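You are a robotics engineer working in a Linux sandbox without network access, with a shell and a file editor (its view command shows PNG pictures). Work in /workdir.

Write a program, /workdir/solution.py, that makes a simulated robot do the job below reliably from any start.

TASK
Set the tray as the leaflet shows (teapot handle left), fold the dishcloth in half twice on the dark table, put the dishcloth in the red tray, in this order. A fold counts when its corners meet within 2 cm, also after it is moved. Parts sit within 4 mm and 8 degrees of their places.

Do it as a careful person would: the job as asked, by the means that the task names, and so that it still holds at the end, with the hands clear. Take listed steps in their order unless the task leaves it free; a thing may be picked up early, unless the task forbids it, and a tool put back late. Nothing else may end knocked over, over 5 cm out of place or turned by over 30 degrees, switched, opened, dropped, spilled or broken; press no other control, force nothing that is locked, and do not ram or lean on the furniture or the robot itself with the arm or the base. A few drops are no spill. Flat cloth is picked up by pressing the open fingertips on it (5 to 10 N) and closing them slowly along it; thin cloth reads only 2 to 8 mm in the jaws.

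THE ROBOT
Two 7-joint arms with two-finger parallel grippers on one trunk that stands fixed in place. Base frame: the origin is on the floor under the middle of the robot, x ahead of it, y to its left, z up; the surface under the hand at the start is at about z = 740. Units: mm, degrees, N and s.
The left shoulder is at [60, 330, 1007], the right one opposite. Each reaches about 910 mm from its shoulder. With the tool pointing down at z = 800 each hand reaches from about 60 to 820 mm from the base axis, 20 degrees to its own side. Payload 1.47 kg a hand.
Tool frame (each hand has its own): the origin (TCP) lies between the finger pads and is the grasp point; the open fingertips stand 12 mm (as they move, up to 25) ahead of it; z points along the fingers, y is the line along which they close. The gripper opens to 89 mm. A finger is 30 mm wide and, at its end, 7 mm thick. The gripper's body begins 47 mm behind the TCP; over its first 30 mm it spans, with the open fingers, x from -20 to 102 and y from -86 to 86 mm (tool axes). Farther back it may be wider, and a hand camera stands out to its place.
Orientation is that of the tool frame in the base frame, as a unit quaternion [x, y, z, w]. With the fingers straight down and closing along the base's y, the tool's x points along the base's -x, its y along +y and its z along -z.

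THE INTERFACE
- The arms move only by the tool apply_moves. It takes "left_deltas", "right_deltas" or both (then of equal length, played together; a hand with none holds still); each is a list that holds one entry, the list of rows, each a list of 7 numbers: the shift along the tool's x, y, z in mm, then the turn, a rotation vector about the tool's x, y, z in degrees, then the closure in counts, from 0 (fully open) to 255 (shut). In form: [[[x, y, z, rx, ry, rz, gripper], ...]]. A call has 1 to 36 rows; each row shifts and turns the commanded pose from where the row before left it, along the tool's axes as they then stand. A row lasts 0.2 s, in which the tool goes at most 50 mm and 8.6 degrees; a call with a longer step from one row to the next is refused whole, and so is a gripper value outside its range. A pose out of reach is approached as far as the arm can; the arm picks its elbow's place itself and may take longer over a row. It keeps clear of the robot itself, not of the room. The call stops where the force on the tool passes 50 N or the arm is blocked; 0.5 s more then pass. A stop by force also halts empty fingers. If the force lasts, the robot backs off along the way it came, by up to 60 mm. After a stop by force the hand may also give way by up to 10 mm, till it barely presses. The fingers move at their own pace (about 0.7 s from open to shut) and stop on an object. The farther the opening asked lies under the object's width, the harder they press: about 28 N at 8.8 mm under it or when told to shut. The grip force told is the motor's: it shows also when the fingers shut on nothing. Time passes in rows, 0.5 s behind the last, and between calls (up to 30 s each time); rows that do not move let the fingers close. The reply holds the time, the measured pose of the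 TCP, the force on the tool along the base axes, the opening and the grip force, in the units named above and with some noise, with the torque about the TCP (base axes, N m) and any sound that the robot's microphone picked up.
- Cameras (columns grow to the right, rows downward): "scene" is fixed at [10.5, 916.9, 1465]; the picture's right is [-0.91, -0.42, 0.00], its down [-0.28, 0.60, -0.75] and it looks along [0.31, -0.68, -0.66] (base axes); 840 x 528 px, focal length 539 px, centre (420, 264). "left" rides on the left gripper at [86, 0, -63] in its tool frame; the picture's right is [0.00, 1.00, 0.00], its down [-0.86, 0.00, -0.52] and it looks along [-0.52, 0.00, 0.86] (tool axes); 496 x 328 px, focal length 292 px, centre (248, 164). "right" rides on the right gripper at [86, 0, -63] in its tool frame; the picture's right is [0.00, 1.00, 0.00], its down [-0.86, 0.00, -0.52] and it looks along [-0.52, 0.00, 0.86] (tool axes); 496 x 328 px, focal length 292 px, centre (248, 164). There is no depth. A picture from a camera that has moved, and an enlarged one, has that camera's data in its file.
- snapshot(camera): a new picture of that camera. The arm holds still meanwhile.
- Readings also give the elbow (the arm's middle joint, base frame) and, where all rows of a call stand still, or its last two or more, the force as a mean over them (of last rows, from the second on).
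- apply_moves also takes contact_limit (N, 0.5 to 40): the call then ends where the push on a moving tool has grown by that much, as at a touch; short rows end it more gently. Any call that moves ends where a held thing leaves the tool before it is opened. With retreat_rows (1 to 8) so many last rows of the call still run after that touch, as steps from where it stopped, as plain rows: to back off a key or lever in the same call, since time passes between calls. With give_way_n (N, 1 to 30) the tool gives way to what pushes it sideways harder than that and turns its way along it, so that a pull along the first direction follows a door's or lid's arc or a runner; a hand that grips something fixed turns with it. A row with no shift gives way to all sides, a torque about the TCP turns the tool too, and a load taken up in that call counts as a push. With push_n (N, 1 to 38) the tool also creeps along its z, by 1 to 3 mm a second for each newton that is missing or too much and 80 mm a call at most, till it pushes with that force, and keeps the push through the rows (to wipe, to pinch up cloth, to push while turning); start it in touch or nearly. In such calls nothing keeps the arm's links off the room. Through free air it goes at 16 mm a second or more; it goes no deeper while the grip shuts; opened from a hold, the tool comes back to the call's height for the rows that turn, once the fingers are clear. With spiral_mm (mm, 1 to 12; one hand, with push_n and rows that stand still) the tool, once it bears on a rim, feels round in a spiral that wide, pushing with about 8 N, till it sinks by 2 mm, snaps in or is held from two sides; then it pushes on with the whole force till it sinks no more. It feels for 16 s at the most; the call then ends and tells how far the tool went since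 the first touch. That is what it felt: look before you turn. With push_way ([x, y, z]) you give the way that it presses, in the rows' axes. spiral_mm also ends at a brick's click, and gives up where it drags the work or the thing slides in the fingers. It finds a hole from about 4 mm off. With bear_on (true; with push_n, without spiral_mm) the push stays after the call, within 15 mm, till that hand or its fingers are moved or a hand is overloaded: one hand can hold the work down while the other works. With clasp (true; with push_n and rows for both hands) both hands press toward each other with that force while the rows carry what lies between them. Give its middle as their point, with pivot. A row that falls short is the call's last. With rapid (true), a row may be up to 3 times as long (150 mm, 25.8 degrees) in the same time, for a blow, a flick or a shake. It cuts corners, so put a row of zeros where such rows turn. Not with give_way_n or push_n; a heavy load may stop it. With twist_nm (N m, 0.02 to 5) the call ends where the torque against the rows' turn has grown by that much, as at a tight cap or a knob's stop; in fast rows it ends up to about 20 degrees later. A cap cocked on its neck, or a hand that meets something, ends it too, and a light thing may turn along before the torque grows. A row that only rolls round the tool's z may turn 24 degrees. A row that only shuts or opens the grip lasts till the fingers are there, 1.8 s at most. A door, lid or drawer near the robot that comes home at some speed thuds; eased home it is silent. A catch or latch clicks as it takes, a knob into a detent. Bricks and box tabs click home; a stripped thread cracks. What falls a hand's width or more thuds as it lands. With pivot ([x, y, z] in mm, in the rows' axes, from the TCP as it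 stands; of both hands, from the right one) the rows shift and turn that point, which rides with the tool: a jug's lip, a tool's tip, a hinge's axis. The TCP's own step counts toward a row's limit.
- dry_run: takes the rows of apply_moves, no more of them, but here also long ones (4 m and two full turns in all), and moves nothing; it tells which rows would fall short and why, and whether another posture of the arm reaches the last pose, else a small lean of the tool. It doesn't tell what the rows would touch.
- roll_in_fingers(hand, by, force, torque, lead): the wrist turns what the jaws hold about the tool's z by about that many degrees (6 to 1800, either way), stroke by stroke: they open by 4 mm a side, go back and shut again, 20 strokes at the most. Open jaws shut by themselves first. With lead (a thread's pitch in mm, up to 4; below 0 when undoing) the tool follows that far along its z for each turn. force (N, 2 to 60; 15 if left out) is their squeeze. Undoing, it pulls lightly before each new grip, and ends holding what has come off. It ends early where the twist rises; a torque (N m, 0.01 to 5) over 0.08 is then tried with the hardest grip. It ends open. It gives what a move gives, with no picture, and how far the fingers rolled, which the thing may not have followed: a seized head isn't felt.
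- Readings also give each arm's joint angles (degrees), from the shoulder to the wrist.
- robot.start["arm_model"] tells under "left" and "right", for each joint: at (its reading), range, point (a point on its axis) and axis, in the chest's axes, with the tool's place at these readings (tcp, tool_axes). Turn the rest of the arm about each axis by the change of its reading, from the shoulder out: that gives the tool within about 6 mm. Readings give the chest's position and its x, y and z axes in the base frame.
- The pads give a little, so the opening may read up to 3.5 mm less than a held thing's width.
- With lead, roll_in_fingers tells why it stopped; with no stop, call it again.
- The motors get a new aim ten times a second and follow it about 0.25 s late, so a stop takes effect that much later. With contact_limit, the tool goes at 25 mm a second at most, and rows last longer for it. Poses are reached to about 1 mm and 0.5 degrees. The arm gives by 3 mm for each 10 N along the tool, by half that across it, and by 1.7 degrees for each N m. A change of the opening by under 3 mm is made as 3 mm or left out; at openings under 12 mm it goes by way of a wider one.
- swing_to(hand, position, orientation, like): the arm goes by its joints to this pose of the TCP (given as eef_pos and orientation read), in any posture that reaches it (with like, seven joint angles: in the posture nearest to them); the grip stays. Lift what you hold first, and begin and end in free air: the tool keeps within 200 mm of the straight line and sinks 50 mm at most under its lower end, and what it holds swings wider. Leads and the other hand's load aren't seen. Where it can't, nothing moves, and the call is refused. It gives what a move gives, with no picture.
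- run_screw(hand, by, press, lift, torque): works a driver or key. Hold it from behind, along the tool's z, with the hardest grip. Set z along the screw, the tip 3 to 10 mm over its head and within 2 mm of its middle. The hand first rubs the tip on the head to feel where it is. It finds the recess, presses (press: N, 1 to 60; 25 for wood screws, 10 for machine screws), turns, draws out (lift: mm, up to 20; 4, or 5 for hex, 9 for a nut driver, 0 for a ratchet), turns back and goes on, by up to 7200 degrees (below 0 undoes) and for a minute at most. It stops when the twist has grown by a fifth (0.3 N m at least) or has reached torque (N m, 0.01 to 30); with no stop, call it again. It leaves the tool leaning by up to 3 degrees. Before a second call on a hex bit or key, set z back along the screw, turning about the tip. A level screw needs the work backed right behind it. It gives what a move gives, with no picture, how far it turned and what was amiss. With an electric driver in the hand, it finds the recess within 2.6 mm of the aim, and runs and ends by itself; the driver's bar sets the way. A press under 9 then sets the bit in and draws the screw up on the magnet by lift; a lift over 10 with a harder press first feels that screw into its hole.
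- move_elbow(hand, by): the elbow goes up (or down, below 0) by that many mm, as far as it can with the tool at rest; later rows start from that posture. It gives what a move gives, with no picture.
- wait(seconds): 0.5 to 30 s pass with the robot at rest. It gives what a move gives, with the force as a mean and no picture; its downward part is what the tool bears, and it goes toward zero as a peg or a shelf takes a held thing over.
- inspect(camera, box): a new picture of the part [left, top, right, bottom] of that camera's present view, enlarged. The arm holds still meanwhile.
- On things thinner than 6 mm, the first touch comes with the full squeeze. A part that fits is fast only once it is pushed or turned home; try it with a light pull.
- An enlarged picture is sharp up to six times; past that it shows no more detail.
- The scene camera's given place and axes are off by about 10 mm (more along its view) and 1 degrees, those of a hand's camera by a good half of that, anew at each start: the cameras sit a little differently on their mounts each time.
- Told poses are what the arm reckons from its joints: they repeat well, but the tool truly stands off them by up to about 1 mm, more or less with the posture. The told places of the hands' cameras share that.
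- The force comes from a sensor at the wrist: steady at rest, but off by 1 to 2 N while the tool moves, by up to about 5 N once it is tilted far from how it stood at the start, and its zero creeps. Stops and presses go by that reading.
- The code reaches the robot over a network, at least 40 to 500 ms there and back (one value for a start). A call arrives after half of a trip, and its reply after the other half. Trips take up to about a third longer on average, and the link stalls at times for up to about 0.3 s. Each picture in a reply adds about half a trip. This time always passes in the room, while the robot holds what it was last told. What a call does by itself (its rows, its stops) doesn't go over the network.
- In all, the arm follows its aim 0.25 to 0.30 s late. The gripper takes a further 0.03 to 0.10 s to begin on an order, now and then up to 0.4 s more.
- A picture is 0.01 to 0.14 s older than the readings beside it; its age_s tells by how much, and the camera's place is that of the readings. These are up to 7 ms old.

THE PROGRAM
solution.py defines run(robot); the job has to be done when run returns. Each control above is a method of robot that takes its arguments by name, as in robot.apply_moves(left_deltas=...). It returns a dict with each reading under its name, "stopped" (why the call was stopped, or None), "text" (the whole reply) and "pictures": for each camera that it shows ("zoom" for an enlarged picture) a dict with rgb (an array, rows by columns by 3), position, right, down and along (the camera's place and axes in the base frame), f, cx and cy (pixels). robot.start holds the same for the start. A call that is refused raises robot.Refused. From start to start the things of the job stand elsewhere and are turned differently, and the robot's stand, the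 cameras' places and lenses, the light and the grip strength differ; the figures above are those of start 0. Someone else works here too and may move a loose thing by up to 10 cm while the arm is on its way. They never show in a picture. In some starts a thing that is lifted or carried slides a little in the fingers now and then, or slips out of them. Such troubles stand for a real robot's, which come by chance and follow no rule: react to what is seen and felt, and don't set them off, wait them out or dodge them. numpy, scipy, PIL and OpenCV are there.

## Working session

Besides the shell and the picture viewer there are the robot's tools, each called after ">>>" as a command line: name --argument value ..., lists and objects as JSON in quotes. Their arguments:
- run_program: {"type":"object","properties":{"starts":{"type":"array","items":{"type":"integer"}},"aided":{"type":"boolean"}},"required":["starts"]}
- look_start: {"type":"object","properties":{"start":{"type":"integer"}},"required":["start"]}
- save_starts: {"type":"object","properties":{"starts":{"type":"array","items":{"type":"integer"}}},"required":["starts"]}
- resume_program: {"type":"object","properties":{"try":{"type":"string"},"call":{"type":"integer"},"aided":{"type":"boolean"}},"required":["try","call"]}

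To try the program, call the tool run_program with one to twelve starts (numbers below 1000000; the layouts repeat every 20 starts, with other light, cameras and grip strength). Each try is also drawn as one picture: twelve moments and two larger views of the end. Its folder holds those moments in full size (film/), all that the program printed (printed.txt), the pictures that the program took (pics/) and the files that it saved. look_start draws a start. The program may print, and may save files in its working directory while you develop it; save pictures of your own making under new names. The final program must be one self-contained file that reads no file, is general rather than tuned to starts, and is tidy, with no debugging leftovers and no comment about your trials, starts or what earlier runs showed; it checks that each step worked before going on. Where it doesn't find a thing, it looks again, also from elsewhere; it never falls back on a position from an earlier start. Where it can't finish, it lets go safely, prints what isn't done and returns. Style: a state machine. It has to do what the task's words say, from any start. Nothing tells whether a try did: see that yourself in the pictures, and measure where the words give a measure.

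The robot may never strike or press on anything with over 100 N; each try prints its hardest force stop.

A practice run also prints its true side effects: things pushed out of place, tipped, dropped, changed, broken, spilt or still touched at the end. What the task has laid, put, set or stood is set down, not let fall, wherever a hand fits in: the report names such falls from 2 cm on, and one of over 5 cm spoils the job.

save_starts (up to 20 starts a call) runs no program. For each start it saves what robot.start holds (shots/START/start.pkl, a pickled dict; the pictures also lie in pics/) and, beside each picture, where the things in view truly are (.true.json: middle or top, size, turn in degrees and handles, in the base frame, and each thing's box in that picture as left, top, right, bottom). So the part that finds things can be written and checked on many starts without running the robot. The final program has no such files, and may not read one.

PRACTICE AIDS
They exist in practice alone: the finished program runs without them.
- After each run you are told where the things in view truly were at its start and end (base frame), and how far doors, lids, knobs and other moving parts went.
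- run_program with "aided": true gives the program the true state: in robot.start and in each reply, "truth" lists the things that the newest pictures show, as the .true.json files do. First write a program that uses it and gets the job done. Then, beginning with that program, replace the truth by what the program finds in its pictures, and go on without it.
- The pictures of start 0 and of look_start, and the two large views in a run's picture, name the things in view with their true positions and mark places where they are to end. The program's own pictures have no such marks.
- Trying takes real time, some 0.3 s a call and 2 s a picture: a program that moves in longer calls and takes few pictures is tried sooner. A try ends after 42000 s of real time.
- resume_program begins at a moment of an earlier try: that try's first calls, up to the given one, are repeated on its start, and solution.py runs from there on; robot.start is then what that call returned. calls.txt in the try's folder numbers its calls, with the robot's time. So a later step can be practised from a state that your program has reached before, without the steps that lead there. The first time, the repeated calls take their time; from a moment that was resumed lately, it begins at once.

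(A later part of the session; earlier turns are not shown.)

View /workdir/dev/a.png

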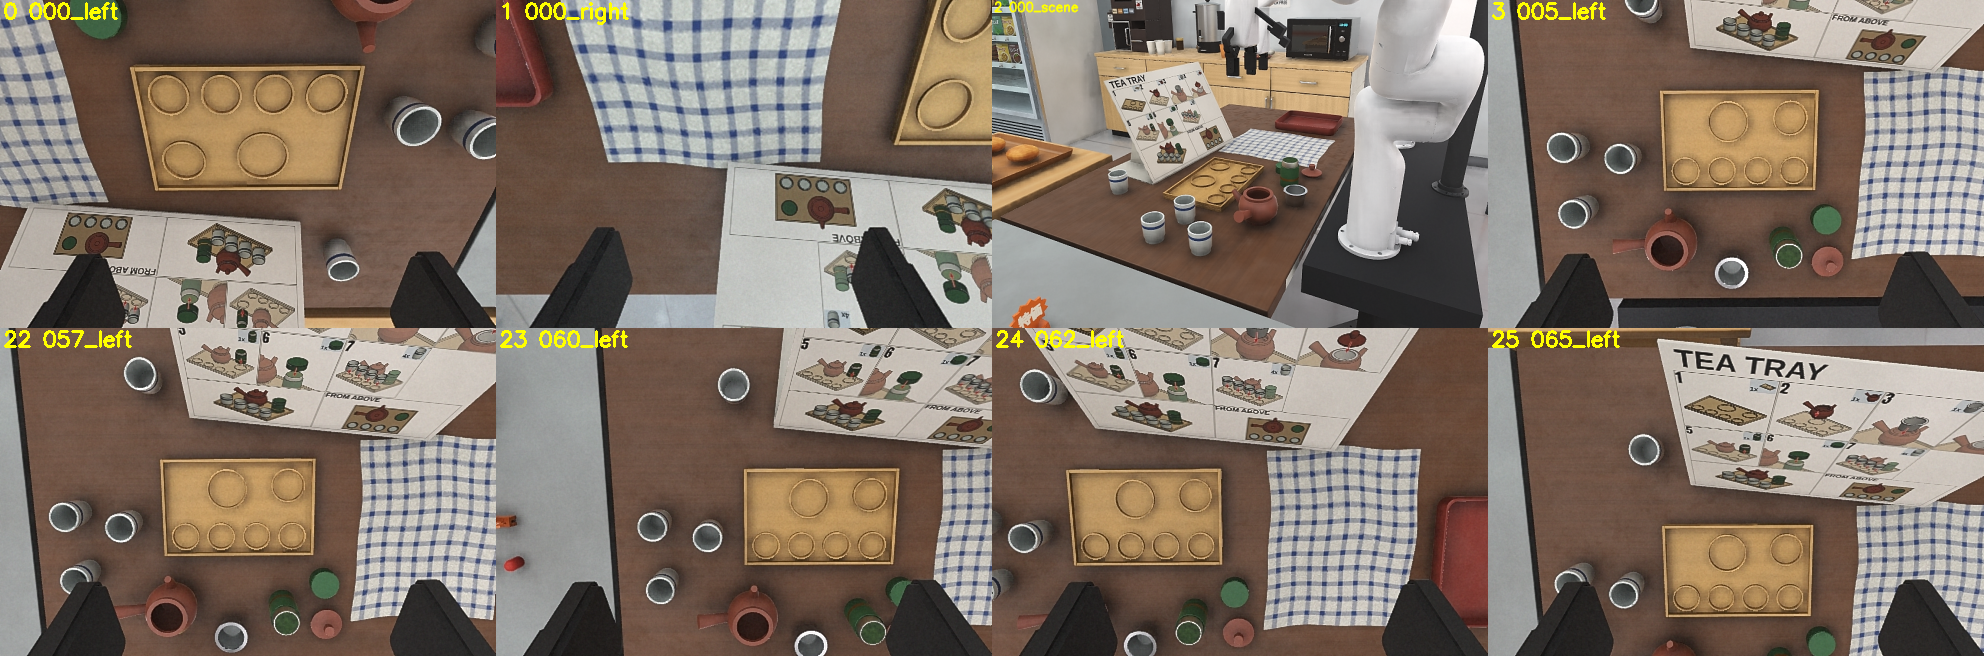

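```bash
cd /workdir && cp -r src src_v175 && wc -l src/*.py && cat src/c_sight.py
```

```text
   363 src/a_core.py
   202 src/b_things.py
   282 src/c_sight.py
   344 src/d_cloth.py
   521 src/e_tea.py
   351 src/f_fold.py
    30 src/g_run.py
  2093 total


# ---------------------------------------------------------------- finding outlines

def shade(rgb, tone):
    return np.log(rgb + 12) @ tone


class Slopes:
    """The ways in which a tone rises across a plan, whatever the contrast."""

    def __init__(self, plan, tone, faint=0.02):
        self.plan = plan
        slopes = np.array(np.gradient(plan.blur(shade(plan.rgb, tone), 0.8 * plan.scale), plan.scale), np.float32)
        self.ways = slopes / np.sqrt((slopes ** 2).sum(0) + faint ** 2) * plan.seen

    def match(self, points, rises):
        """For each cell, how well the tone rises along these ways at these offsets from it: 1 at best."""
        cells = np.rint(points[:, :2] / self.plan.scale).astype(int)
        half = abs(cells).max()
        total = 0
        for ways, rise in zip(self.ways, rises.T):
            kernel = np.zeros((2 * half + 1,) * 2, np.float32)
            np.add.at(kernel, tuple((cells + half).T), rise / len(points))
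            total = total + cv2.filter2D(ways, -1, kernel, borderType=cv2.BORDER_CONSTANT)
        return total

    def best(self, points, rises, turns, reach=None):
        """The score, place and turn with which an outline fits best, within reach of the plan's middle."""
        fits, margin = [], 0 if reach is None else int(len(self.plan.seen) / 2 - reach / self.plan.scale)
        for turn in turns:
            score = self.match(turned(points, turn), turned(rises, turn))
            score = score[margin:len(score) - margin, margin:len(score) - margin]
            cell = np.add(np.unravel_index(score.argmax(), score.shape), margin)
            fits.append((score.max(), self.plan.place(cell), turn))
        return max(fits, key=lambda fit: fit[0])


def rectangle(half):
    """Points round a rectangle, and the ways into it."""
    sides = [(sign * half[k] * axis + np.arange(3 - half[1 - k], half[1 - k], 3)[:, None] * other, -sign * axis)
             for k, (axis, other) in enumerate(((X, Y), (Y, X))) for sign in (1, -1)]
    return np.vstack([p for p, _ in sides]), np.vstack([np.tile(n, (len(p), 1)) for p, n in sides])


def circles(rim, count=72):
    """For points round a rim's edges: the radius, the way outward, and the sign of the edge."""
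    radius, sign = np.repeat(np.array(rim.edges), count, axis=0).T
    return radius, np.tile(way(np.arange(count) * 360 / count), (len(rim.edges), 1)), sign


def trace(view, points, rises, tone, reach):
    """Seeks an edge near each point, along the way in which the tone rises. Returns its pixels and steepness."""
    pixel = float(np.linalg.norm(points.mean(0) - view.told_place)) / view.f
    steps = np.arange(-reach - 2 * pixel, reach + 2 * pixel, pixel / 5)
    rgb, seen = view.colours(points[:, None] + rises[:, None] * steps[:, None])
    slope = gaussian_filter1d((rgb / (rgb.mean(1, keepdims=True) + 12)) @ tone, 3, axis=1, order=1) * 5
    peaks = (slope >= np.roll(slope, 1, 1)) & (slope >= np.roll(slope, -1, 1)) & (abs(steps) <= reach)
    best = (slope * peaks * (1 - 0.5 * (steps / reach) ** 2)).argmax(1)
    steepness = np.where(seen.all(1), (slope * peaks)[np.arange(len(points)), best], np.nan)
    return view.project(points + rises * steps[best, None]), steepness


class Fit(NamedTuple):
    """A measured rim: the foot below it, its axis, and the shares of it that were in sight and that fitted."""
    foot: np.ndarray
    axis: np.ndarray
    seen: float
    support: float

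    @property
    def good(self):
        return self.seen > 0.55 and self.support > 0.48


def fit_rim(view, rim, foot, reach=4.0, loose=False):
    """Measures a rim near the given foot. A loose thing may also have sunk or tilted."""
    radius, outward, sign = circles(rim)
    place, _ = view.camera()
    start = foot + Z * rim.height
    pixel = float(np.linalg.norm(start - place)) / view.f
    stiffness = np.array([0, 0, 0.05, 0.1, 0.1] if loose else [0, 0, 1e3, 1e3, 1e3])

    def frame(state):
        return start + state[:3], Rotation.from_rotvec([*state[3:], 0], degrees=True)

    def offsets(state, pixels, radii):
        centre, tilt = frame(state)
        rays, axis = view.onto(pixels, TABLE) - place, tilt.apply(Z)
        spots = place + rays * ((centre - place) @ axis / (rays @ axis))[:, None]
        return np.linalg.norm(spots - centre, axis=1) - radii

    state = np.zeros(5)
    for band in (reach, reach / 2, 2 * pixel, 2 * pixel):
        centre, tilt = frame(state)
        pixels, steep = trace(view, centre + tilt.apply(outward * radius[:, None]), tilt.apply(outward * sign[:, None]),
                              rim.tone, max(band, 2 * pixel))
        seen, good = np.isfinite(steep), np.nan_to_num(steep) > 0.025
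        if good.sum() < 15:
            return Fit(foot, Z, seen.mean(), 0.0)
        state = least_squares(lambda v: np.r_[offsets(v, pixels[good], radius[good]), v * stiffness], state,
                              loss='cauchy', f_scale=max(band / 4, pixel / 2), x_scale='jac').x
    centre, tilt = frame(state)
    fitted = (abs(offsets(state, pixels[good], radius[good])) < max(1.2 * pixel, 0.7)).sum()
    return Fit(centre - tilt.apply(Z) * rim.height, tilt.apply(Z), seen.mean(), fitted / seen.sum())


# ---------------------------------------------------------------- seeing the tea things

def has_colour(view, points, colour):
    """For each row of points, whether it shows in this colour."""
    red, green, blue = np.median(view.colours(points)[0], axis=1).T + 4
    is_green, is_red = (green > 1.1 * red) & (green > 1.05 * blue), red > 1.25 * green
    return {'green': is_green, 'red': is_red, 'white': ~is_green & ~is_red & (blue > 0.72 * red)}[colour]


def has_face(view, centre, kind):
    """Whether a level rim round this centre has the colour of the kind."""
    return has_colour(view, (centre + kind.rim.face * way(np.arange(0, 360, 10)))[None], kind.colour)[0]


def handle_heading(view, foot, lean=Rotation.identity()):
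    """The turn at which the teapot's handle and spout stand out red from their sides, and how clearly (up to 1)."""
    angles = np.arange(360.0)
    score = 0
    for offset, weight, stations in ((0, 1.0, [(r, 37 + 0.3 * (r - 42), 9.5) for r in range(54, 89, 4)]),
                                     (-90, 0.5, [(r, 57 - 1.1 * (68 - r), 7.5) for r in range(54, 66, 3)])):
        for radius, height, half in stations:
            aside = np.array([-half - 3, -half + 3, half - 3, half + 3])
            spots = (radius * way(angles + offset))[:, None] + aside[:, None] * way(angles + offset + 90)[:, None]
            rgb, seen = view.colours(foot + (spots + Z * height) @ lean.as_matrix().T)
            red = np.where(seen, shade(rgb, RED - GREEN), np.nan)
            steps = np.tanh(np.array([red[:, 1] - red[:, 0], red[:, 2] - red[:, 3]]) / 0.2)
            score = score + weight * np.nansum(steps, axis=0)
    score = gaussian_filter1d(score, 2.5, mode='wrap')
    return float(wrap(angles[score.argmax()])), float(min(score.max() / 9, 1))


class Sighting(NamedTuple):
    part: Part
    score: float


def sight_part(view, kind, foot, reach=2.5):
    """The part of this kind that stands within reach of the foot, or None."""
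    fit = fit_rim(view, kind.rim, foot, reach)
    if not fit.good or not has_face(view, fit.foot + Z * kind.rim.height, kind):
        return None
    turn, clear = handle_heading(view, fit.foot) if kind is TEAPOT else (0.0, 1.0)
    return Sighting(Part(kind, fit.foot, turn), fit.support * (fit.seen * clear) ** 0.5) if clear > 0.4 else None


def find_parts(view, kind, near, half):
    """The parts of this kind that stand within half of near, whose height is that of their feet. The best is first."""
    plan = Plan(view, near + Z * kind.rim.height, half + 35, 1.5)
    radius, outward, sign = circles(kind.rim)
    score = Slopes(plan, kind.rim.tone).match(outward * (radius - 0.7 * sign)[:, None], outward * sign[:, None])
    cells = sorted(plan.peaks(score, 0.35, 15), key=lambda c: -score[tuple(c)])
    centres = [c for c in map(plan.place, cells) if has_face(view, c, kind)]
    sightings = [sight_part(view, kind, at(centre, near[2])) for centre in centres[:12]]
    return distinct([s for s in sightings if s and apart(s.part.foot, near) < half])


def distinct(sightings):
    """The sightings, the best first, without those that overlap a better one."""
    kept = []
    for sighting in sorted(sightings, key=lambda s: -s.score):
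        if all(apart(sighting.part.foot, other.part.foot) > 40 for other in kept):
            kept.append(sighting)
    return kept


class Tipped(NamedTuple):
    """The centre of a tipped part's rim, the heading toward which it has tipped, and by how much."""
    centre: np.ndarray
    toward: float
    tilt: float

    @property
    def lean(self):
        return Rotation.from_rotvec(way(self.toward + 90) * self.tilt, degrees=True)


def contrast(view, points, rises, tone):
    """For each row of points, how clearly the tone rises along their ways (1 at best), and whether all are in sight."""
    rgb, seen = view.colours(np.hstack([points + rises, points - rises]))
    return np.tanh(np.subtract(*np.split(shade(rgb, tone), 2, axis=1)) / 0.15).mean(1), seen.all(1)


def likeness(views, kind, guesses):
    """How well the views show the kind's rim and wall at each guess (x, y, z, toward, tilt): 1 at best."""
    rim, wall, centres = kind.rim, kind.wall, guesses[:, None, :3]
    radius, outward, sign = circles(rim, 24 // len(rim.edges))
    frames = Rotation.from_euler('ZY', guesses[:, 3:], degrees=True).as_matrix().transpose(0, 2, 1)
    outward, axes, total, weights = outward @ frames, frames[:, 2:], 0.0, 1.0
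    for view in views:
        sight = unit(view.told_place - centres)
        facing = (sight * axes).sum((1, 2))
        score, seen = contrast(view, centres + outward * radius[:, None], outward * 1.6 * sign[:, None], rim.tone)
        weight = np.clip(4 * facing - 1.2, 0, 1) * seen
        total = total + weight * score * has_colour(view, centres + outward[:, ::3] * rim.face * 0.7, kind.colour)
        weights = weights + weight
        if wall:
            feet, aside, sides = centres - axes * rim.height, unit(np.cross(axes, sight)), np.tile([[1], [-1]], (3, 1))
            spine = feet + axes * np.linspace([12], [0.75 * kind.top], 6)
            outline, seen = contrast(view, spine + aside * sides * kind.width / 2, -3 * aside * sides, wall.tone)
            heights, signs = np.repeat(wall.edges, 2, axis=0).T[..., None]
            front = unit(np.cross(aside, axes) + aside * sides / 2) * kind.width / 2
            edges, _ = contrast(view, feet + axes * heights + front, axes * signs * 2.5, wall.tone)
            weight = np.clip(4 - 5 * abs(facing), 0, 1) * seen
            total = total + weight * (outline + edges) / 2 * has_colour(view, spine, kind.colour)
            weights = weights + weight
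    return total / weights


def find_tipped(views, kind, near, half, taken):
    """The likeliest tipped part within half of near and off what is taken, by ever finer guesses, and its score."""
    rim, draw = kind.rim, np.random.default_rng(0)
    low, high = [near[0] - half, near[1] - half, -5, -180, 15], [near[0] + half, near[1] + half, 15, 180, 100]
    guesses = draw.uniform(low, high, (20000 + 8 * half ** 2, 5))
    tilts = np.radians(guesses[:, 4])
    guesses[:, 2] += TABLE + rim.height * np.cos(tilts) + rim.edges[-1][0] * np.sin(tilts)
    for spread in (1.5, 1, 0.7, 0.5, 0.3, 0.2, 0.1, 0):
        middles = guesses[:, :3] - way(guesses[:, 3]) * rim.height / 2
        guesses = guesses[(cdist(middles[:, :2], taken[:, :2]) > taken[:, 2] + 15).all(1) & (guesses[:, 4] > 8)]
        scores = np.concatenate([likeness(views, kind, guesses[k:k + 5000]) for k in range(0, len(guesses), 5000)])
        guesses = np.repeat(guesses[np.argsort(-scores)[:500]], 20, axis=0)
        guesses += draw.normal(size=guesses.shape) * spread * [2, 2, 2, 10, 8]
    return Tipped(guesses[0, :3], *guesses[0, 3:]), scores.max()


def ring_rim(index):
    radius = RINGS[index, 2]
    return Rim(0, ((radius - 1.7, 1), (radius + 1.7, -1)), (RED + GREEN) / 2, radius)


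def see_rings(view, tray, free):
    """The centres of those free rings that show clearly in their places, by their index."""
    fits = {k: fit_rim(view, ring_rim(k), tray.ring(k), 2.5) for k in free}
    return {k: fit.foot for k, fit in fits.items() if fit.seen > 0.8 and fit.support > 0.75}


def tray_through(rings, tray):
    """The tray that has its rings nearest to these centres."""
    def misfit(v):
        return np.concatenate([(Tray(at(v, TABLE), v[2]).ring(k) - centre)[:2] for k, centre in rings]
                              + [[0.2 * (v[2] - tray.turn)]])

    x, y, turn = least_squares(misfit, [*tray.centre[:2], tray.turn], loss='soft_l1', f_scale=0.5).x
    return Tray(at([x, y], TABLE), turn)


def fit_tray(view, tray, free, ends=(0,)):
    """The tray near this one whose free rings fit the view best. It seems raised or sunk if the camera sits amiss."""
    edges = {k: circles(ring_rim(k)) for k in free}
    points = np.vstack([at(RINGS[k], 0) + out * radius[:, None] for k, (radius, out, _) in edges.items()])
    rises = np.vstack([out * sign[:, None] for _, out, sign in edges.values()])
    turns = [wrap(tray.turn + end + k) for end in ends for k in range(-3, 4)]
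    lifts = [0] if view.arm.calibrated else np.arange(-24, 25, 4)
    plans = [Plan(view, at(tray.centre, RING_TOP + lift), 170) for lift in lifts]
    _, centre, turn = max((Slopes(plan, ring_rim(0).tone).best(points, rises, turns, 30) for plan in plans),
                          key=lambda fit: fit[0])
    return Tray(centre - Z * (RING_TOP - TABLE), turn)


def find_tray(view, near):
    """The bamboo tray as its outline shows it, which doesn't tell its ends apart; or None."""
    slopes = Slopes(Plan(view, at(near, TABLE + 16), 420, 3.0), GREEN - BLUE)
    score, centre, turn = slopes.best(*rectangle(TRAY_HALF), range(-90, 90, 3))
    return Tray(at(centre, TABLE), turn) if score > 0.4 else None


def find_leaflet(view, tray):
    """The leaflet, found by its foot: the long edge beyond the tray at which dark table meets white; or None."""
    foot = np.arange(-208, 209, 3)[:, None] * Y
    plan = Plan(view, at(tray.centre + 200 * X, TABLE + 2), 400, 3.0)
    slopes, light = Slopes(plan, BLUE, faint=0.04), plan.blur(shade(plan.rgb, BLUE), 3)
    slopes.ways *= np.roll(light, -4, 0) - np.roll(light, 4, 0) > 0.4
    first, last = (plan.cell(tray.centre + beyond * X)[0] for beyond in (50, 310))
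    slopes.ways[:, :first] = slopes.ways[:, last:] = 0
    score, centre, turn = slopes.best(foot, np.tile(X, (len(foot), 1)), np.arange(-30, 31, 1.5))
    return Leaflet(at(centre, TABLE), turn) if score > 0.65 else None
```

```bash
cd /workdir && cat src/e_tea.py
```

```text
# ---------------------------------------------------------------- setting the tray

class Place(NamedTuple):
    """A place in the leaflet. Heights count from the tray's floor."""
    kind: Kind
    ring: int
    seat: float         # height of the part's foot when it sits there
    brim: float         # height of what it has to pass into or over
    play: float = 2.0   # how far above its seat the hand may feel a touch when it has gone in
    push: float = 0.0   # N with which it is pushed home


LEAFLET = (Place(TEAPOT, 0, 0, 5, play=2.5), Place(STRAINER, 0, 30, 64, play=12), Place(TEAPOT_LID, 0, 59, 66, play=4),
           Place(CADDY, 1, 0, 5), Place(CADDY_LID, 1, 56, 70, play=11, push=15),
           *(Place(CUP, k, 0, 5) for k in (5, 4, 3, 2)))
HANDLE_LEFT = 90.0
SQUEEZE = 11.0      # how far under a part's width the jaws are driven


class Table:
    """What is known to stand on the table."""

    def __init__(self):
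        self.tray, self.red_tray, self.leaflet, self.parts = None, None, None, []

    @property
    def loose(self):
        return [part for part in self.parts if not part.placed]

    def hulls(self, *but):
        things = [self.tray, self.red_tray, self.leaflet] + [part for part in self.parts if part not in but]
        return np.vstack([np.zeros(4)] + [thing.hull() for thing in things if thing])

    def on_ring(self, index):
        """The parts that are set on this ring, from the bottom up."""
        return sorted((part for part in self.parts if part.placed and apart(part.foot, self.tray.ring(index)) < 15),
                      key=lambda part: part.foot[2])

    @property
    def free_rings(self):
        return [k for k in range(len(RINGS)) if not self.on_ring(k)]

    def sight_loose(self, view, kinds, near, half):
        """The parts of these kinds that the view shows standing loose on the table or on the tray."""
        def on_tray(sighting):
            kind, foot = sighting.part.kind, sighting.part.foot
            if clearance(foot[None], self.tray.hull()) > 0:
                return sighting
            rim = view.onto(view.project(foot + Z * kind.rim.height), TRAY_FLOOR + 2 + kind.rim.height)
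            return sight_part(view, kind, rim - Z * kind.rim.height)

        taken = np.vstack([self.leaflet.hull()] + [part.hull() for part in self.parts if part.placed])
        sightings = [on_tray(s) for kind in kinds for s in find_parts(view, kind, at(near, TABLE), half)]
        return [s for s in sightings if s and clearance(s.part.foot[None], taken) > 12]

    def locate_leaflet(self, arm):
        for shift in ((100, -20), (120, 130), (120, -170), (220, 0)):
            view = look_at(arm, self.tray.centre + at(shift, 0), 540, 180, self.hulls())
            leaflet = view and find_leaflet(view, self.tray)
            if leaflet:
                self.leaflet = leaflet
                return
        raise Trouble('the leaflet was not found')

    def move_tray(self, tray):
        for part in self.parts:
            if part.placed:
                part.foot = tray.centre + turned(part.foot - self.tray.centre, tray.turn - self.tray.turn)
                part.turn += tray.turn - self.tray.turn
        self.tray = tray

    def take_stock(self, sightings, wanted):
        """Takes for the loose parts those on which two views agree. Returns the kinds that are still missing."""
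        def votes(one):
            return sum(max(s.score - 0.45, 0.16) for s in sightings
                       if s.part.kind is one.part.kind and apart(s.part.foot, one.part.foot) < 5)

        missing, found = list(wanted), []
        for sighting in sorted(sightings, key=lambda s: (-votes(s), -s.score)):
            part = sighting.part
            if votes(sighting) > 0.6 and part.kind in missing and all(apart(part.foot, p.foot) > 40 for p in found):
                missing.remove(part.kind)
                found.append(part)
        self.parts = [part for part in self.parts if part.placed] + found
        return missing

    def update(self, view):
        """Follows the loose parts in a close view. Returns those that it shows."""
        shown = []
        for part in self.loose:
            sighting = sight_part(view, part.kind, part.foot, 5)
            if not sighting and fit_rim(view, part.kind.rim, part.foot).seen > 0.8:
                others = [p for p in self.loose if p is not part]
                sighting = next((s for s in self.sight_loose(view, [part.kind], part.foot, 120)
                                 if s.score > 0.6 and all(apart(s.part.foot, p.foot) > 45 for p in others)), None)
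            if sighting:
                part.foot = sighting.part.foot
                part.turn = sighting.part.turn if sighting.score > 0.55 else part.turn
                shown.append(part)
        return shown


class TraySetting:
    """The states in which the left hand sets the tray. Each returns the next."""

    CLOSE = (((0, 20), 300, 270), ((0, 0), 250, 180), ((0, -20), 300, 90))      # aim from the tray, distance, yaw
    SURVEY = (((-140, -90), 400, 180), ((-140, 150), 400, 180), ((-20, 270), 420, 180), ((120, 170), 450, 180),
              ((-110, -40), 380, 270), ((-100, 220), 380, 90), ((80, 260), 400, 90), ((-200, 60), 330, 270),
              ((60, -100), 450, 180), ((-60, 380), 420, 180))
    QUARTERS = ((-140, 0), (-140, 290), (150, 290), (150, 0), (-100, -290))
    PROBES = [radius * way(angle) for radius, angles in (
        (0, (0,)), (2.4, (0, 180, 90, 270)), (4.8, range(0, 360, 45)), (7.2, (0, 180))) for angle in angles]

    def __init__(self, rig, table, then):
        self.arm, self.table, self.then = rig.left, table, then
        self.todo = list(LEAFLET)
        self.part = self.grasp = self.held = self.tipped = None
        self.vacated = []       # the spots of the table from which parts were taken
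        self.lost = None        # where the part in hand slipped away
        self.missed = None      # the kind of part that was missed since the last grip
        self.sought = []        # the neighbours that got a look of their own in this step

    @property
    def place(self):
        return self.todo[0]

    def look_at(self, target, distance, yaw, slant=0.0):
        return look_at(self.arm, target, distance, yaw, self.table.hulls(), slant)

    def unwind(self):
        self.arm.move(self.arm.pose.raised_to(max(self.arm.pose.p[2], TABLE + 230)))
        self.arm.go_to_rest()

    def find_tray(self):
        table = self.table
        for spot in ((520, 230), (520, 60), (520, 400), (650, 230)):
            view = self.look_at(at(spot, TABLE), 540, 180)
            tray = view and find_tray(view, at(spot, TABLE))
            if not tray:
                continue
            if len(table.free_rings) > 2:
                tray = fit_tray(view, tray, table.free_rings, (0, 180))
            if not table.tray or apart(tray.centre, table.tray.centre) > 6:
                table.move_tray(Tray(at(tray.centre, TABLE), tray.turn))
            return self.find_leaflet
        raise Trouble('the bamboo tray was not found')

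    def find_leaflet(self):
        self.table.locate_leaflet(self.arm)
        return self.measure_tray if self.table.free_rings else self.survey

    def sight_rings(self, vantages):
        table, free, sightings = self.table, self.table.free_rings, []
        for shift, distance, yaw in vantages:
            view = self.look_at(table.tray.centre + at(shift, 0), distance, yaw)
            rings = view and see_rings(view, fit_tray(view, table.tray, free), free)
            if rings:
                sightings.append((view, np.array(list(rings)), view.project(list(rings.values())), RING_TOP))
        return sightings

    def measure_tray(self):
        """Measures the rings from three sides. With two views from afar, that shows how the camera sits on the hand."""
        table, sightings = self.table, self.sight_rings(self.CLOSE)
        if not self.arm.calibrated:
            if len(sightings) == len(self.CLOSE):
                calibrate(self.arm, sightings)
            if not self.arm.calibrated:
                raise Trouble("the tray's rings were not seen well")
            calibrate(self.arm, sightings + self.sight_rings(self.SURVEY[:2]))
        rings = [ring for view, ids, pixels, z in sightings for ring in zip(ids, view.onto(pixels, z))]
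        if len(rings) > 1:
            table.move_tray(tray_through(rings, table.tray))
        for part in table.on_ring(0)[-1:] + table.on_ring(1)[-1:]:
            fits = [fit_rim(view, part.kind.rim, part.foot, 5) for view, *_ in sightings]
            part.foot = np.mean([fit.foot for fit in fits if fit.good] or [part.foot], axis=0)
        return self.survey

    def survey(self):
        """Looks round the tray, then closely at what is doubtful, till all parts that are not yet set are found."""
        table, wanted, sightings = self.table, [place.kind for place in self.todo], []
        missing = wanted

        def vantages():
            yield from ((table.tray.centre + at(shift, 0), distance, yaw) for shift, distance, yaw in self.SURVEY)
            doubtful = [s.part.foot for s in distinct(sightings)
                        if s.part.kind in missing and all(apart(s.part.foot, p.foot) > 40 for p in table.parts)]
            yield from ((foot, 280, yaw) for foot in doubtful[:3] for yaw in (135, 225))

        for spot, distance, yaw in vantages():
            view = self.look_at(spot, distance, yaw)
            if view:
                sightings += table.sight_loose(view, set(wanted), spot, 380)
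                missing = table.take_stock(sightings, wanted)
            if not missing:
                return self.choose
        return self.miss(missing[0])

    def miss(self, kind):
        """A part that is missed twice, or after a slip, may have tipped."""
        again, self.missed = self.missed is kind, kind
        if again or self.lost is not None:
            return self.seek_tipped
        raise Trouble(f'the {kind.name} does not stand where it was sought')

    def seek_tipped(self):
        """Looks aslant for a part that has tipped and may have rolled: where it left the hand, then round the tray."""
        table, kind = self.table, self.missed
        things = np.vstack([table.leaflet.hull()] + [part.hull() for part in table.parts])

        def seek(spot, distance, yaws, half):
            views = list(filter(None, [self.look_at(spot, distance, yaw % 360, 23) for yaw in yaws]))
            cloth = [(x, y, 10, z) for view in views for x, y, z in blue_squares(Plan(view, at(spot, TABLE), 280))]
            return find_tipped(views, kind, spot, half, np.vstack([things, *cloth])) if views else (None, 0)

        spots = [table.tray.centre + at(shift, 0) for shift in self.QUARTERS]
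        if self.lost is not None:
            spots = sorted(spots + [self.lost], key=lambda spot: apart(spot, self.lost))
        self.tipped, best = None, 0.36
        for spot in spots:
            self.unwind()
            tipped, score = seek(at(spot, TABLE + 30), 380, (45, 135, 225, 315), 160)
            if score > 0.36:
                tipped, score = seek(tipped.centre, 260, np.add(tipped.toward, (110, 180, 250)), 40)
            if score > best:
                self.tipped, best = tipped, score
            if best > 0.55:
                break
        if not self.tipped:
            raise Trouble(f'the {kind.name} was not found')
        self.part = Part(kind, at(self.tipped.centre, TABLE + 25), self.tipped.toward + 45)
        table.parts.append(self.part)
        return self.take_tipped

    def roll_back(self):
        """Puts the shut fingers into the teapot's mouth and rolls it back onto its foot."""
        arm, (centre, toward, tilt) = self.arm, self.tipped
        poses = [tips_at(centre + way(toward) * tilt / 9 + Z * (tilt / 3 - 15), 0, toward + side) for side in (90, 270)]
        mouth = min(poses, key=lambda pose: abs(arm.polar(pose)[2] - 180))
        travel(arm, mouth.shifted(Z * 45), self.table.hulls(), width=0)
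        arm.must(mouth, pace=5, contact_limit=5)
        arm.move(mouth.shifted(-way(toward) * 1.45 * tilt - Z * tilt / 5), pace=3, contact_limit=6)
        arm.move(arm.pose.shifted(Z * 25), pace=4)
        raise Trouble('the teapot had to be rolled back onto its foot')

    def take_tipped(self):
        """Grips a tipped part across its axis, leaning so that the hand can turn it upright."""
        arm, part, kind, (centre, toward, tilt) = self.arm, self.part, self.part.kind, self.tipped
        lean, axis, width = self.tipped.lean, self.tipped.lean.apply(Z), opening_for(kind)
        foot = centre - axis * kind.rim.height
        tips = foot + axis * kind.grip
        if kind is TEAPOT:
            part.turn = handle_heading(arm.look(), foot, lean)[0]
            turns = Rotation.from_euler('z', part.turn + np.c_[[90, 270, 65, 115, 245, 295]], degrees=True)
            poses = [tips_at(tips, kind.width, *angles) for angles in (lean * turns).as_euler('ZYX', degrees=True)]
        else:
            poses = [tips_at(tips - Z * tilt / 11, kind.width, toward + side, share * tilt)
                     for side, share in ((180, -0.3), (180, -0.15), (0, 0.55), (0, 0.4), (180, 0), (0, 0.25))]
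        poses = [pose for pose in poses if arm.reaches(pose) and hand_gap(pose, width, self.table.hulls(part)) > 0]
        if not poses and kind is TEAPOT:
            return self.roll_back
        if not poses:
            raise Trouble(f'there is no room or reach to stand the {kind.name} up')
        travel(arm, poses[0].shifted(Z * 55), self.table.hulls(), width=width)
        part.foot = foot
        self.shut_on(poses[0], axis)
        return self.park

    def park(self):
        """Stands a part that may sit askew in the fingers on a free spot, from which it can be taken squarely."""
        arm, held, part = self.arm, self.held, self.part
        hulls, width = self.table.hulls(part), opening_for(part.kind)
        feet = self.vacated + [other.foot for other in self.table.loose if other is not part]
        goals = [(replace(part, foot=at((a + b) / 2, TABLE), turn=part.turn + turn), arm.pose.yaw + turn)
                 for a, b in combinations_with_replacement(feet, 2) for turn in range(-180, 180, 20)]
        poses = [held.pose_for(goal, yaw) for goal, yaw in goals if clearance(goal.underside(), hulls) > 15.5]
        pitch = arm.pose.pitch
        poses = [pose for pose in poses if all(arm.reaches(q) and arm.polar(q)[1] > 220 + abs(q.pitch) / 3
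                                               for q in (pose, replace(pose, pitch=pitch)))]
        if not poses:
            raise Trouble(f'there is no free spot for the {part.kind.name}')
        pose = max(poses, key=lambda q: min(hand_gap(q, width, hulls), 10) - apart(q.p, arm.pose.p) / 100
                   - abs(arm.polar(q)[2] - 180) / 60)
        arm.must(arm.pose.shifted(Z * 25), pace=10)
        load = replace(part, foot=at(held.now().foot, TABLE + 25))
        convey(arm, load, replace(pose.shifted(Z * 35), pitch=pitch), hulls, headroom=30)
        arm.must(pose.shifted(Z * 25))
        arm.move(pose.shifted(-Z * 20), pace=3, contact_limit=4)
        held.check()
        arm.move(Step(width=width, rows=4), hold=3)
        self.held, self.lost = None, pose.p
        arm.move(arm.pose.shifted(Z * 40 - pose.axes[:, 2] * 40), pace=10)
        raise Trouble(f'the {part.kind.name} had to be stood on a free spot')

    def choose(self):
        """Takes up the leaflet's next step."""
        if not self.todo:
            return self.review
        if abs(self.arm.reading('joint angles')[2]) > 35:
            self.unwind()
        ring, self.sought = self.table.tray.ring(self.place.ring), []
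        self.part = min((p for p in self.table.loose if p.kind is self.place.kind), key=lambda p: apart(p.foot, ring))
        return self.approach

    def seat(self):
        """The part as it is to sit."""
        below = self.table.on_ring(self.place.ring)
        centre = self.table.tray.ring(self.place.ring)
        if below:
            centre = 0.25 * centre + 0.75 * below[-1].foot
        return Part(self.place.kind, at(centre, TRAY_FLOOR + self.place.seat), HANDLE_LEFT + self.table.tray.turn)

    def approach(self):
        """Goes over the part and sees whether it and its neighbours still stand where they stood."""
        table, part, kind = self.table, self.part, self.part.kind
        before = np.array([p.foot for p in table.loose])
        self.grasp = plan_grasp(self.arm, part, self.seat(), table.hulls(part, *table.on_ring(self.place.ring)))
        hover = grasp_pose(part, self.grasp.take, self.grasp.pitch).shifted(Z * (kind.top - kind.grip + 70))
        travel(self.arm, hover, table.hulls(), width=opening_for(kind))
        view = self.arm.look()
        if part not in table.update(view):
            table.parts.remove(part)
            return self.miss(kind)
        moved = abs(before - [p.foot for p in table.loose]).max() > 8
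        return self.approach if self.seek_neighbour(view) or moved else self.grip

    def seek_neighbour(self, view):
        """Looks from above for a loose part that this view should show, but doesn't. Tells whether there was one."""
        for other in self.table.loose:
            fit = fit_rim(view, other.kind.rim, other.foot)
            if other not in self.sought + [self.part] and fit.seen > 0.3 and fit.support < 0.35:
                self.sought.append(other)
                view = self.look_at(other.foot, 340, 180)
                if not view or other not in self.table.update(view):
                    raise Trouble(f'the {other.kind.name} is not where it was')
                return True
        return False

    def grip(self):
        arm, part, kind = self.arm, self.part, self.part.kind
        pose = grasp_pose(part, self.grasp.take, self.grasp.pitch)
        above = pose.shifted(Z * (kind.top - kind.grip + 15))
        arm.move(above, hold=1)
        arm.settle(above)
        view = arm.look()
        fit = fit_rim(view, kind.rim, part.foot)
        if fit.support < 0.4 or apart(fit.foot, part.foot) > 4:
            self.table.parts.remove(part)
            return self.miss(kind)
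        if self.seek_neighbour(view):
            return self.approach
        self.shut_on(pose)
        if self.lost is not None and clearance(part.underside(), self.table.tray.hull()) < 0:
            return self.park
        if part.foot[2] < TABLE + 1:
            self.vacated.append(part.foot)
        return self.carry

    def shut_on(self, pose, axis=Z):
        arm, kind = self.arm, self.part.kind
        arm.move(pose, pace=5, contact_limit=6)
        if arm.pose.p[2] > pose.p[2] + 4:
            raise Trouble(f'the fingers met something above the {kind.name}')
        arm.settle(pose)
        arm.move(Step(width=kind.width - SQUEEZE, rows=4), hold=2)
        if abs(arm.width - kind.width + 1) > 3.5:
            raise Trouble(f'the fingers did not shut squarely on the {kind.name}')
        self.held, self.missed = Held(arm, self.part, axis), None

    def carry(self):
        arm, table, held = self.arm, self.table, self.held
        goal = self.seat()
        over = replace(goal, foot=at(goal.foot, TRAY_FLOOR + self.place.brim + 20))
        convey(arm, held.now(), held.pose_for(over, self.grasp.put), table.hulls(self.part))
        held.follow(arm.look())
        return self.set_down

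    def set_down(self):
        """Lowers the part till it touches; where it lands on the brim, it is lifted and tried a little aside."""
        arm, held, place, goal = self.arm, self.held, self.place, self.seat()

        def is_in():
            return arm.pose.p[2] < held.pose_for(goal, self.grasp.put).p[2] + place.play

        clear = 0
        for shift in self.PROBES:
            pose = held.pose_for(goal, self.grasp.put).shifted(turned(shift, self.grasp.put))
            above = pose.raised_to(max(pose.p[2] + place.brim - place.seat + 5, clear))
            arm.move(arm.pose.raised_to(max(arm.pose.p[2], above.p[2])), above, hold=1)
            arm.settle(above)
            arm.move(pose.shifted(-Z * 16), pace=2.5, contact_limit=5)
            held.check()
            if not is_in():
                held.follow(arm.look())
            if is_in():
                break
            clear = arm.pose.p[2] + 5
        else:
            raise Trouble(f'the {place.kind.name} did not go into its place')
        if place.push:
            arm.move(Step(rows=10), push_n=place.push)
        self.part.foot, self.part.turn = goal.foot, goal.turn
        arm.move(Step(width=place.kind.width + 8), hold=2)
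        self.held = self.lost = None
        arm.move(arm.pose.shifted(Z * (place.kind.top - place.kind.grip + 65)), pace=20, hold=1)
        return self.check

    def check(self):
        """Sees whether the part sits in its place; if not, it is taken again."""
        part, goal, view = self.part, self.seat(), self.arm.look()
        fit = fit_rim(view, part.kind.rim, part.foot, 6)
        if fit.support < 0.4:
            raise Trouble(f'the {part.kind.name} is not where it was set')
        part.foot = fit.foot
        if part.kind is TEAPOT:
            part.turn = handle_heading(view, part.foot)[0]
        if apart(part.foot, goal.foot) > (4 if self.place.seat else 3.2) or abs(wrap(part.turn - goal.turn)) > 5.5:
            raise Trouble(f'the {part.kind.name} does not sit in its place', self.approach)
        self.confirm_tray(view)
        part.placed = True
        self.todo.pop(0)
        self.table.update(view)
        return self.choose

    def confirm_tray(self, view):
        """Makes sure that the tray has stayed: by a ring in this view, else by its outline from above."""
        tray = self.table.tray
        if not see_rings(view, tray, set(self.table.free_rings) - {self.place.ring}):
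            view = self.look_at(tray.centre, 450, 180)
            outline = view and find_tray(view, tray.centre)
            if outline and apart(outline.centre, tray.centre) > 8:
                raise Trouble('the bamboo tray is not where it was')

    def review(self):
        """Looks at the set tray from both ends. A part that sits too high seems to stand in two places."""
        table = self.table
        views = [self.look_at(table.tray.centre + Y * aside, 380, 180) for aside in (-110, 110)]
        for place in {place.ring: place for place in LEAFLET}.values():
            part, ring = table.on_ring(place.ring)[-1], table.tray.ring(place.ring)
            fits = [fit_rim(view, part.kind.rim, part.foot, 6) for view in views if view]
            feet = [fit.foot for fit in fits if fit.support > 0.4]
            part.foot = np.mean(feet or [part.foot], axis=0)
            if not feet or apart(part.foot, ring) > 4.5 or apart(feet[0], feet[-1]) > 5.5:
                part.placed, self.todo = False, [place]
                raise Trouble(f'the {part.kind.name} no longer sits in its place', self.choose if feet else None)
        self.arm.go_to_rest()
        return self.then

    def left_undone(self):
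        return [f'the {place.kind.name} is not set' for place in self.todo]

    def let_go(self):
        """Sets a part that is still held back where it was taken, and lifts the open hand clear."""
        arm, held, self.held = self.arm, self.held, None
        if held and held.holds:
            with suppress(Trouble):
                convey(arm, held.now(), held.pose.shifted(Z * 20), self.table.hulls(held.part))
            arm.move(arm.pose.shifted(Z * (TABLE - held.now().foot[2] - 10)), pace=5, contact_limit=5)
        if held:
            self.lost = held.now().foot
        if self.part and arm.asked > 0:
            arm.move(Step(width=min(max(arm.width, self.part.kind.width) + 8, OPEN)), hold=2)
        arm.move(arm.pose.raised_to(max(arm.pose.p[2], TABLE + 230)), Step(width=OPEN), pace=20)

    def recover(self):
        self.let_go()
        self.arm.go_to_rest()
        return self.find_tray


class Held:
    """A part in the hand: its foot and its axis in the tool's frame."""

    SLIDES = ((0, 0), (0, 6), (0, -6), (0, 12), (0, -12), (7, 0), (-7, 0), (7, 8), (-7, 8), (0, 18))

    def __init__(self, arm, part, axis):
        self.arm, self.part, self.pose = arm, part, arm.pose
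        self.gripped = (part.foot - arm.pose.p) @ arm.pose.axes * [1, 0, 1], axis @ arm.pose.axes
        self.foot, self.axis = self.gripped
        self.first = self.measure(arm.look(), self.SLIDES[:1]) or self.gripped

    def measure(self, view, slides):
        """Foot and axis as the view shows them best, sought at each of these slides; or None."""
        pose, best, found = view.pose, 0.88, None
        for x, z in slides:
            fit = fit_rim(view, self.part.kind.rim, pose.to_base(self.gripped[0] + [x, 0, z]), 5, loose=True)
            foot, score = (fit.foot - pose.p) @ pose.axes, fit.support + 0.08 * (x == z == 0)
            if score > best and fit.seen > 0.2 and (abs(foot - self.gripped[0] - 5 * Z) < [15, 6, 18]).all():
                best, found = score, (foot, fit.axis @ pose.axes)
        return found

    @property
    def holds(self):
        return self.arm.width > self.part.kind.width - SQUEEZE + 2.5

    def check(self):
        if not self.holds:
            raise Trouble(f'the {self.part.kind.name} slipped out of the fingers')

    def follow(self, view):
        """Takes account of a slide in the fingers. A small one along the line of sight can't be told from none."""
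        self.check()
        last = self.measure(view, self.SLIDES)
        if last:
            (foot, axis), (slide, tilt) = self.gripped, np.subtract(last, self.first)
            sight = foot + axis * self.part.kind.rim.height - CAMERA_PLACE
            slide -= sight * np.clip(slide[0], -5.5, 5.5) / sight[0]
            self.foot = foot + slide * [1, 0, 1] * (np.linalg.norm(slide) > 3)
            self.axis = axis + tilt * (np.linalg.norm(tilt) > 0.12)

    def now(self):
        pose = self.arm.pose
        return replace(self.part, foot=pose.to_base(self.foot), turn=self.part.turn + pose.yaw - self.pose.yaw)

    def pose_for(self, goal, yaw):
        """The pose of the hand with which the part stands as the goal, as upright as the hand can hold it."""
        if self.part.kind is TEAPOT:
            yaw = self.pose.yaw + goal.turn - self.part.turn
        pose = Pose(goal.foot, yaw, float(np.clip(np.degrees(np.arctan2(self.axis[0], -self.axis[2])), -35, 62)))
        return pose.shifted(-pose.axes @ self.foot)
```

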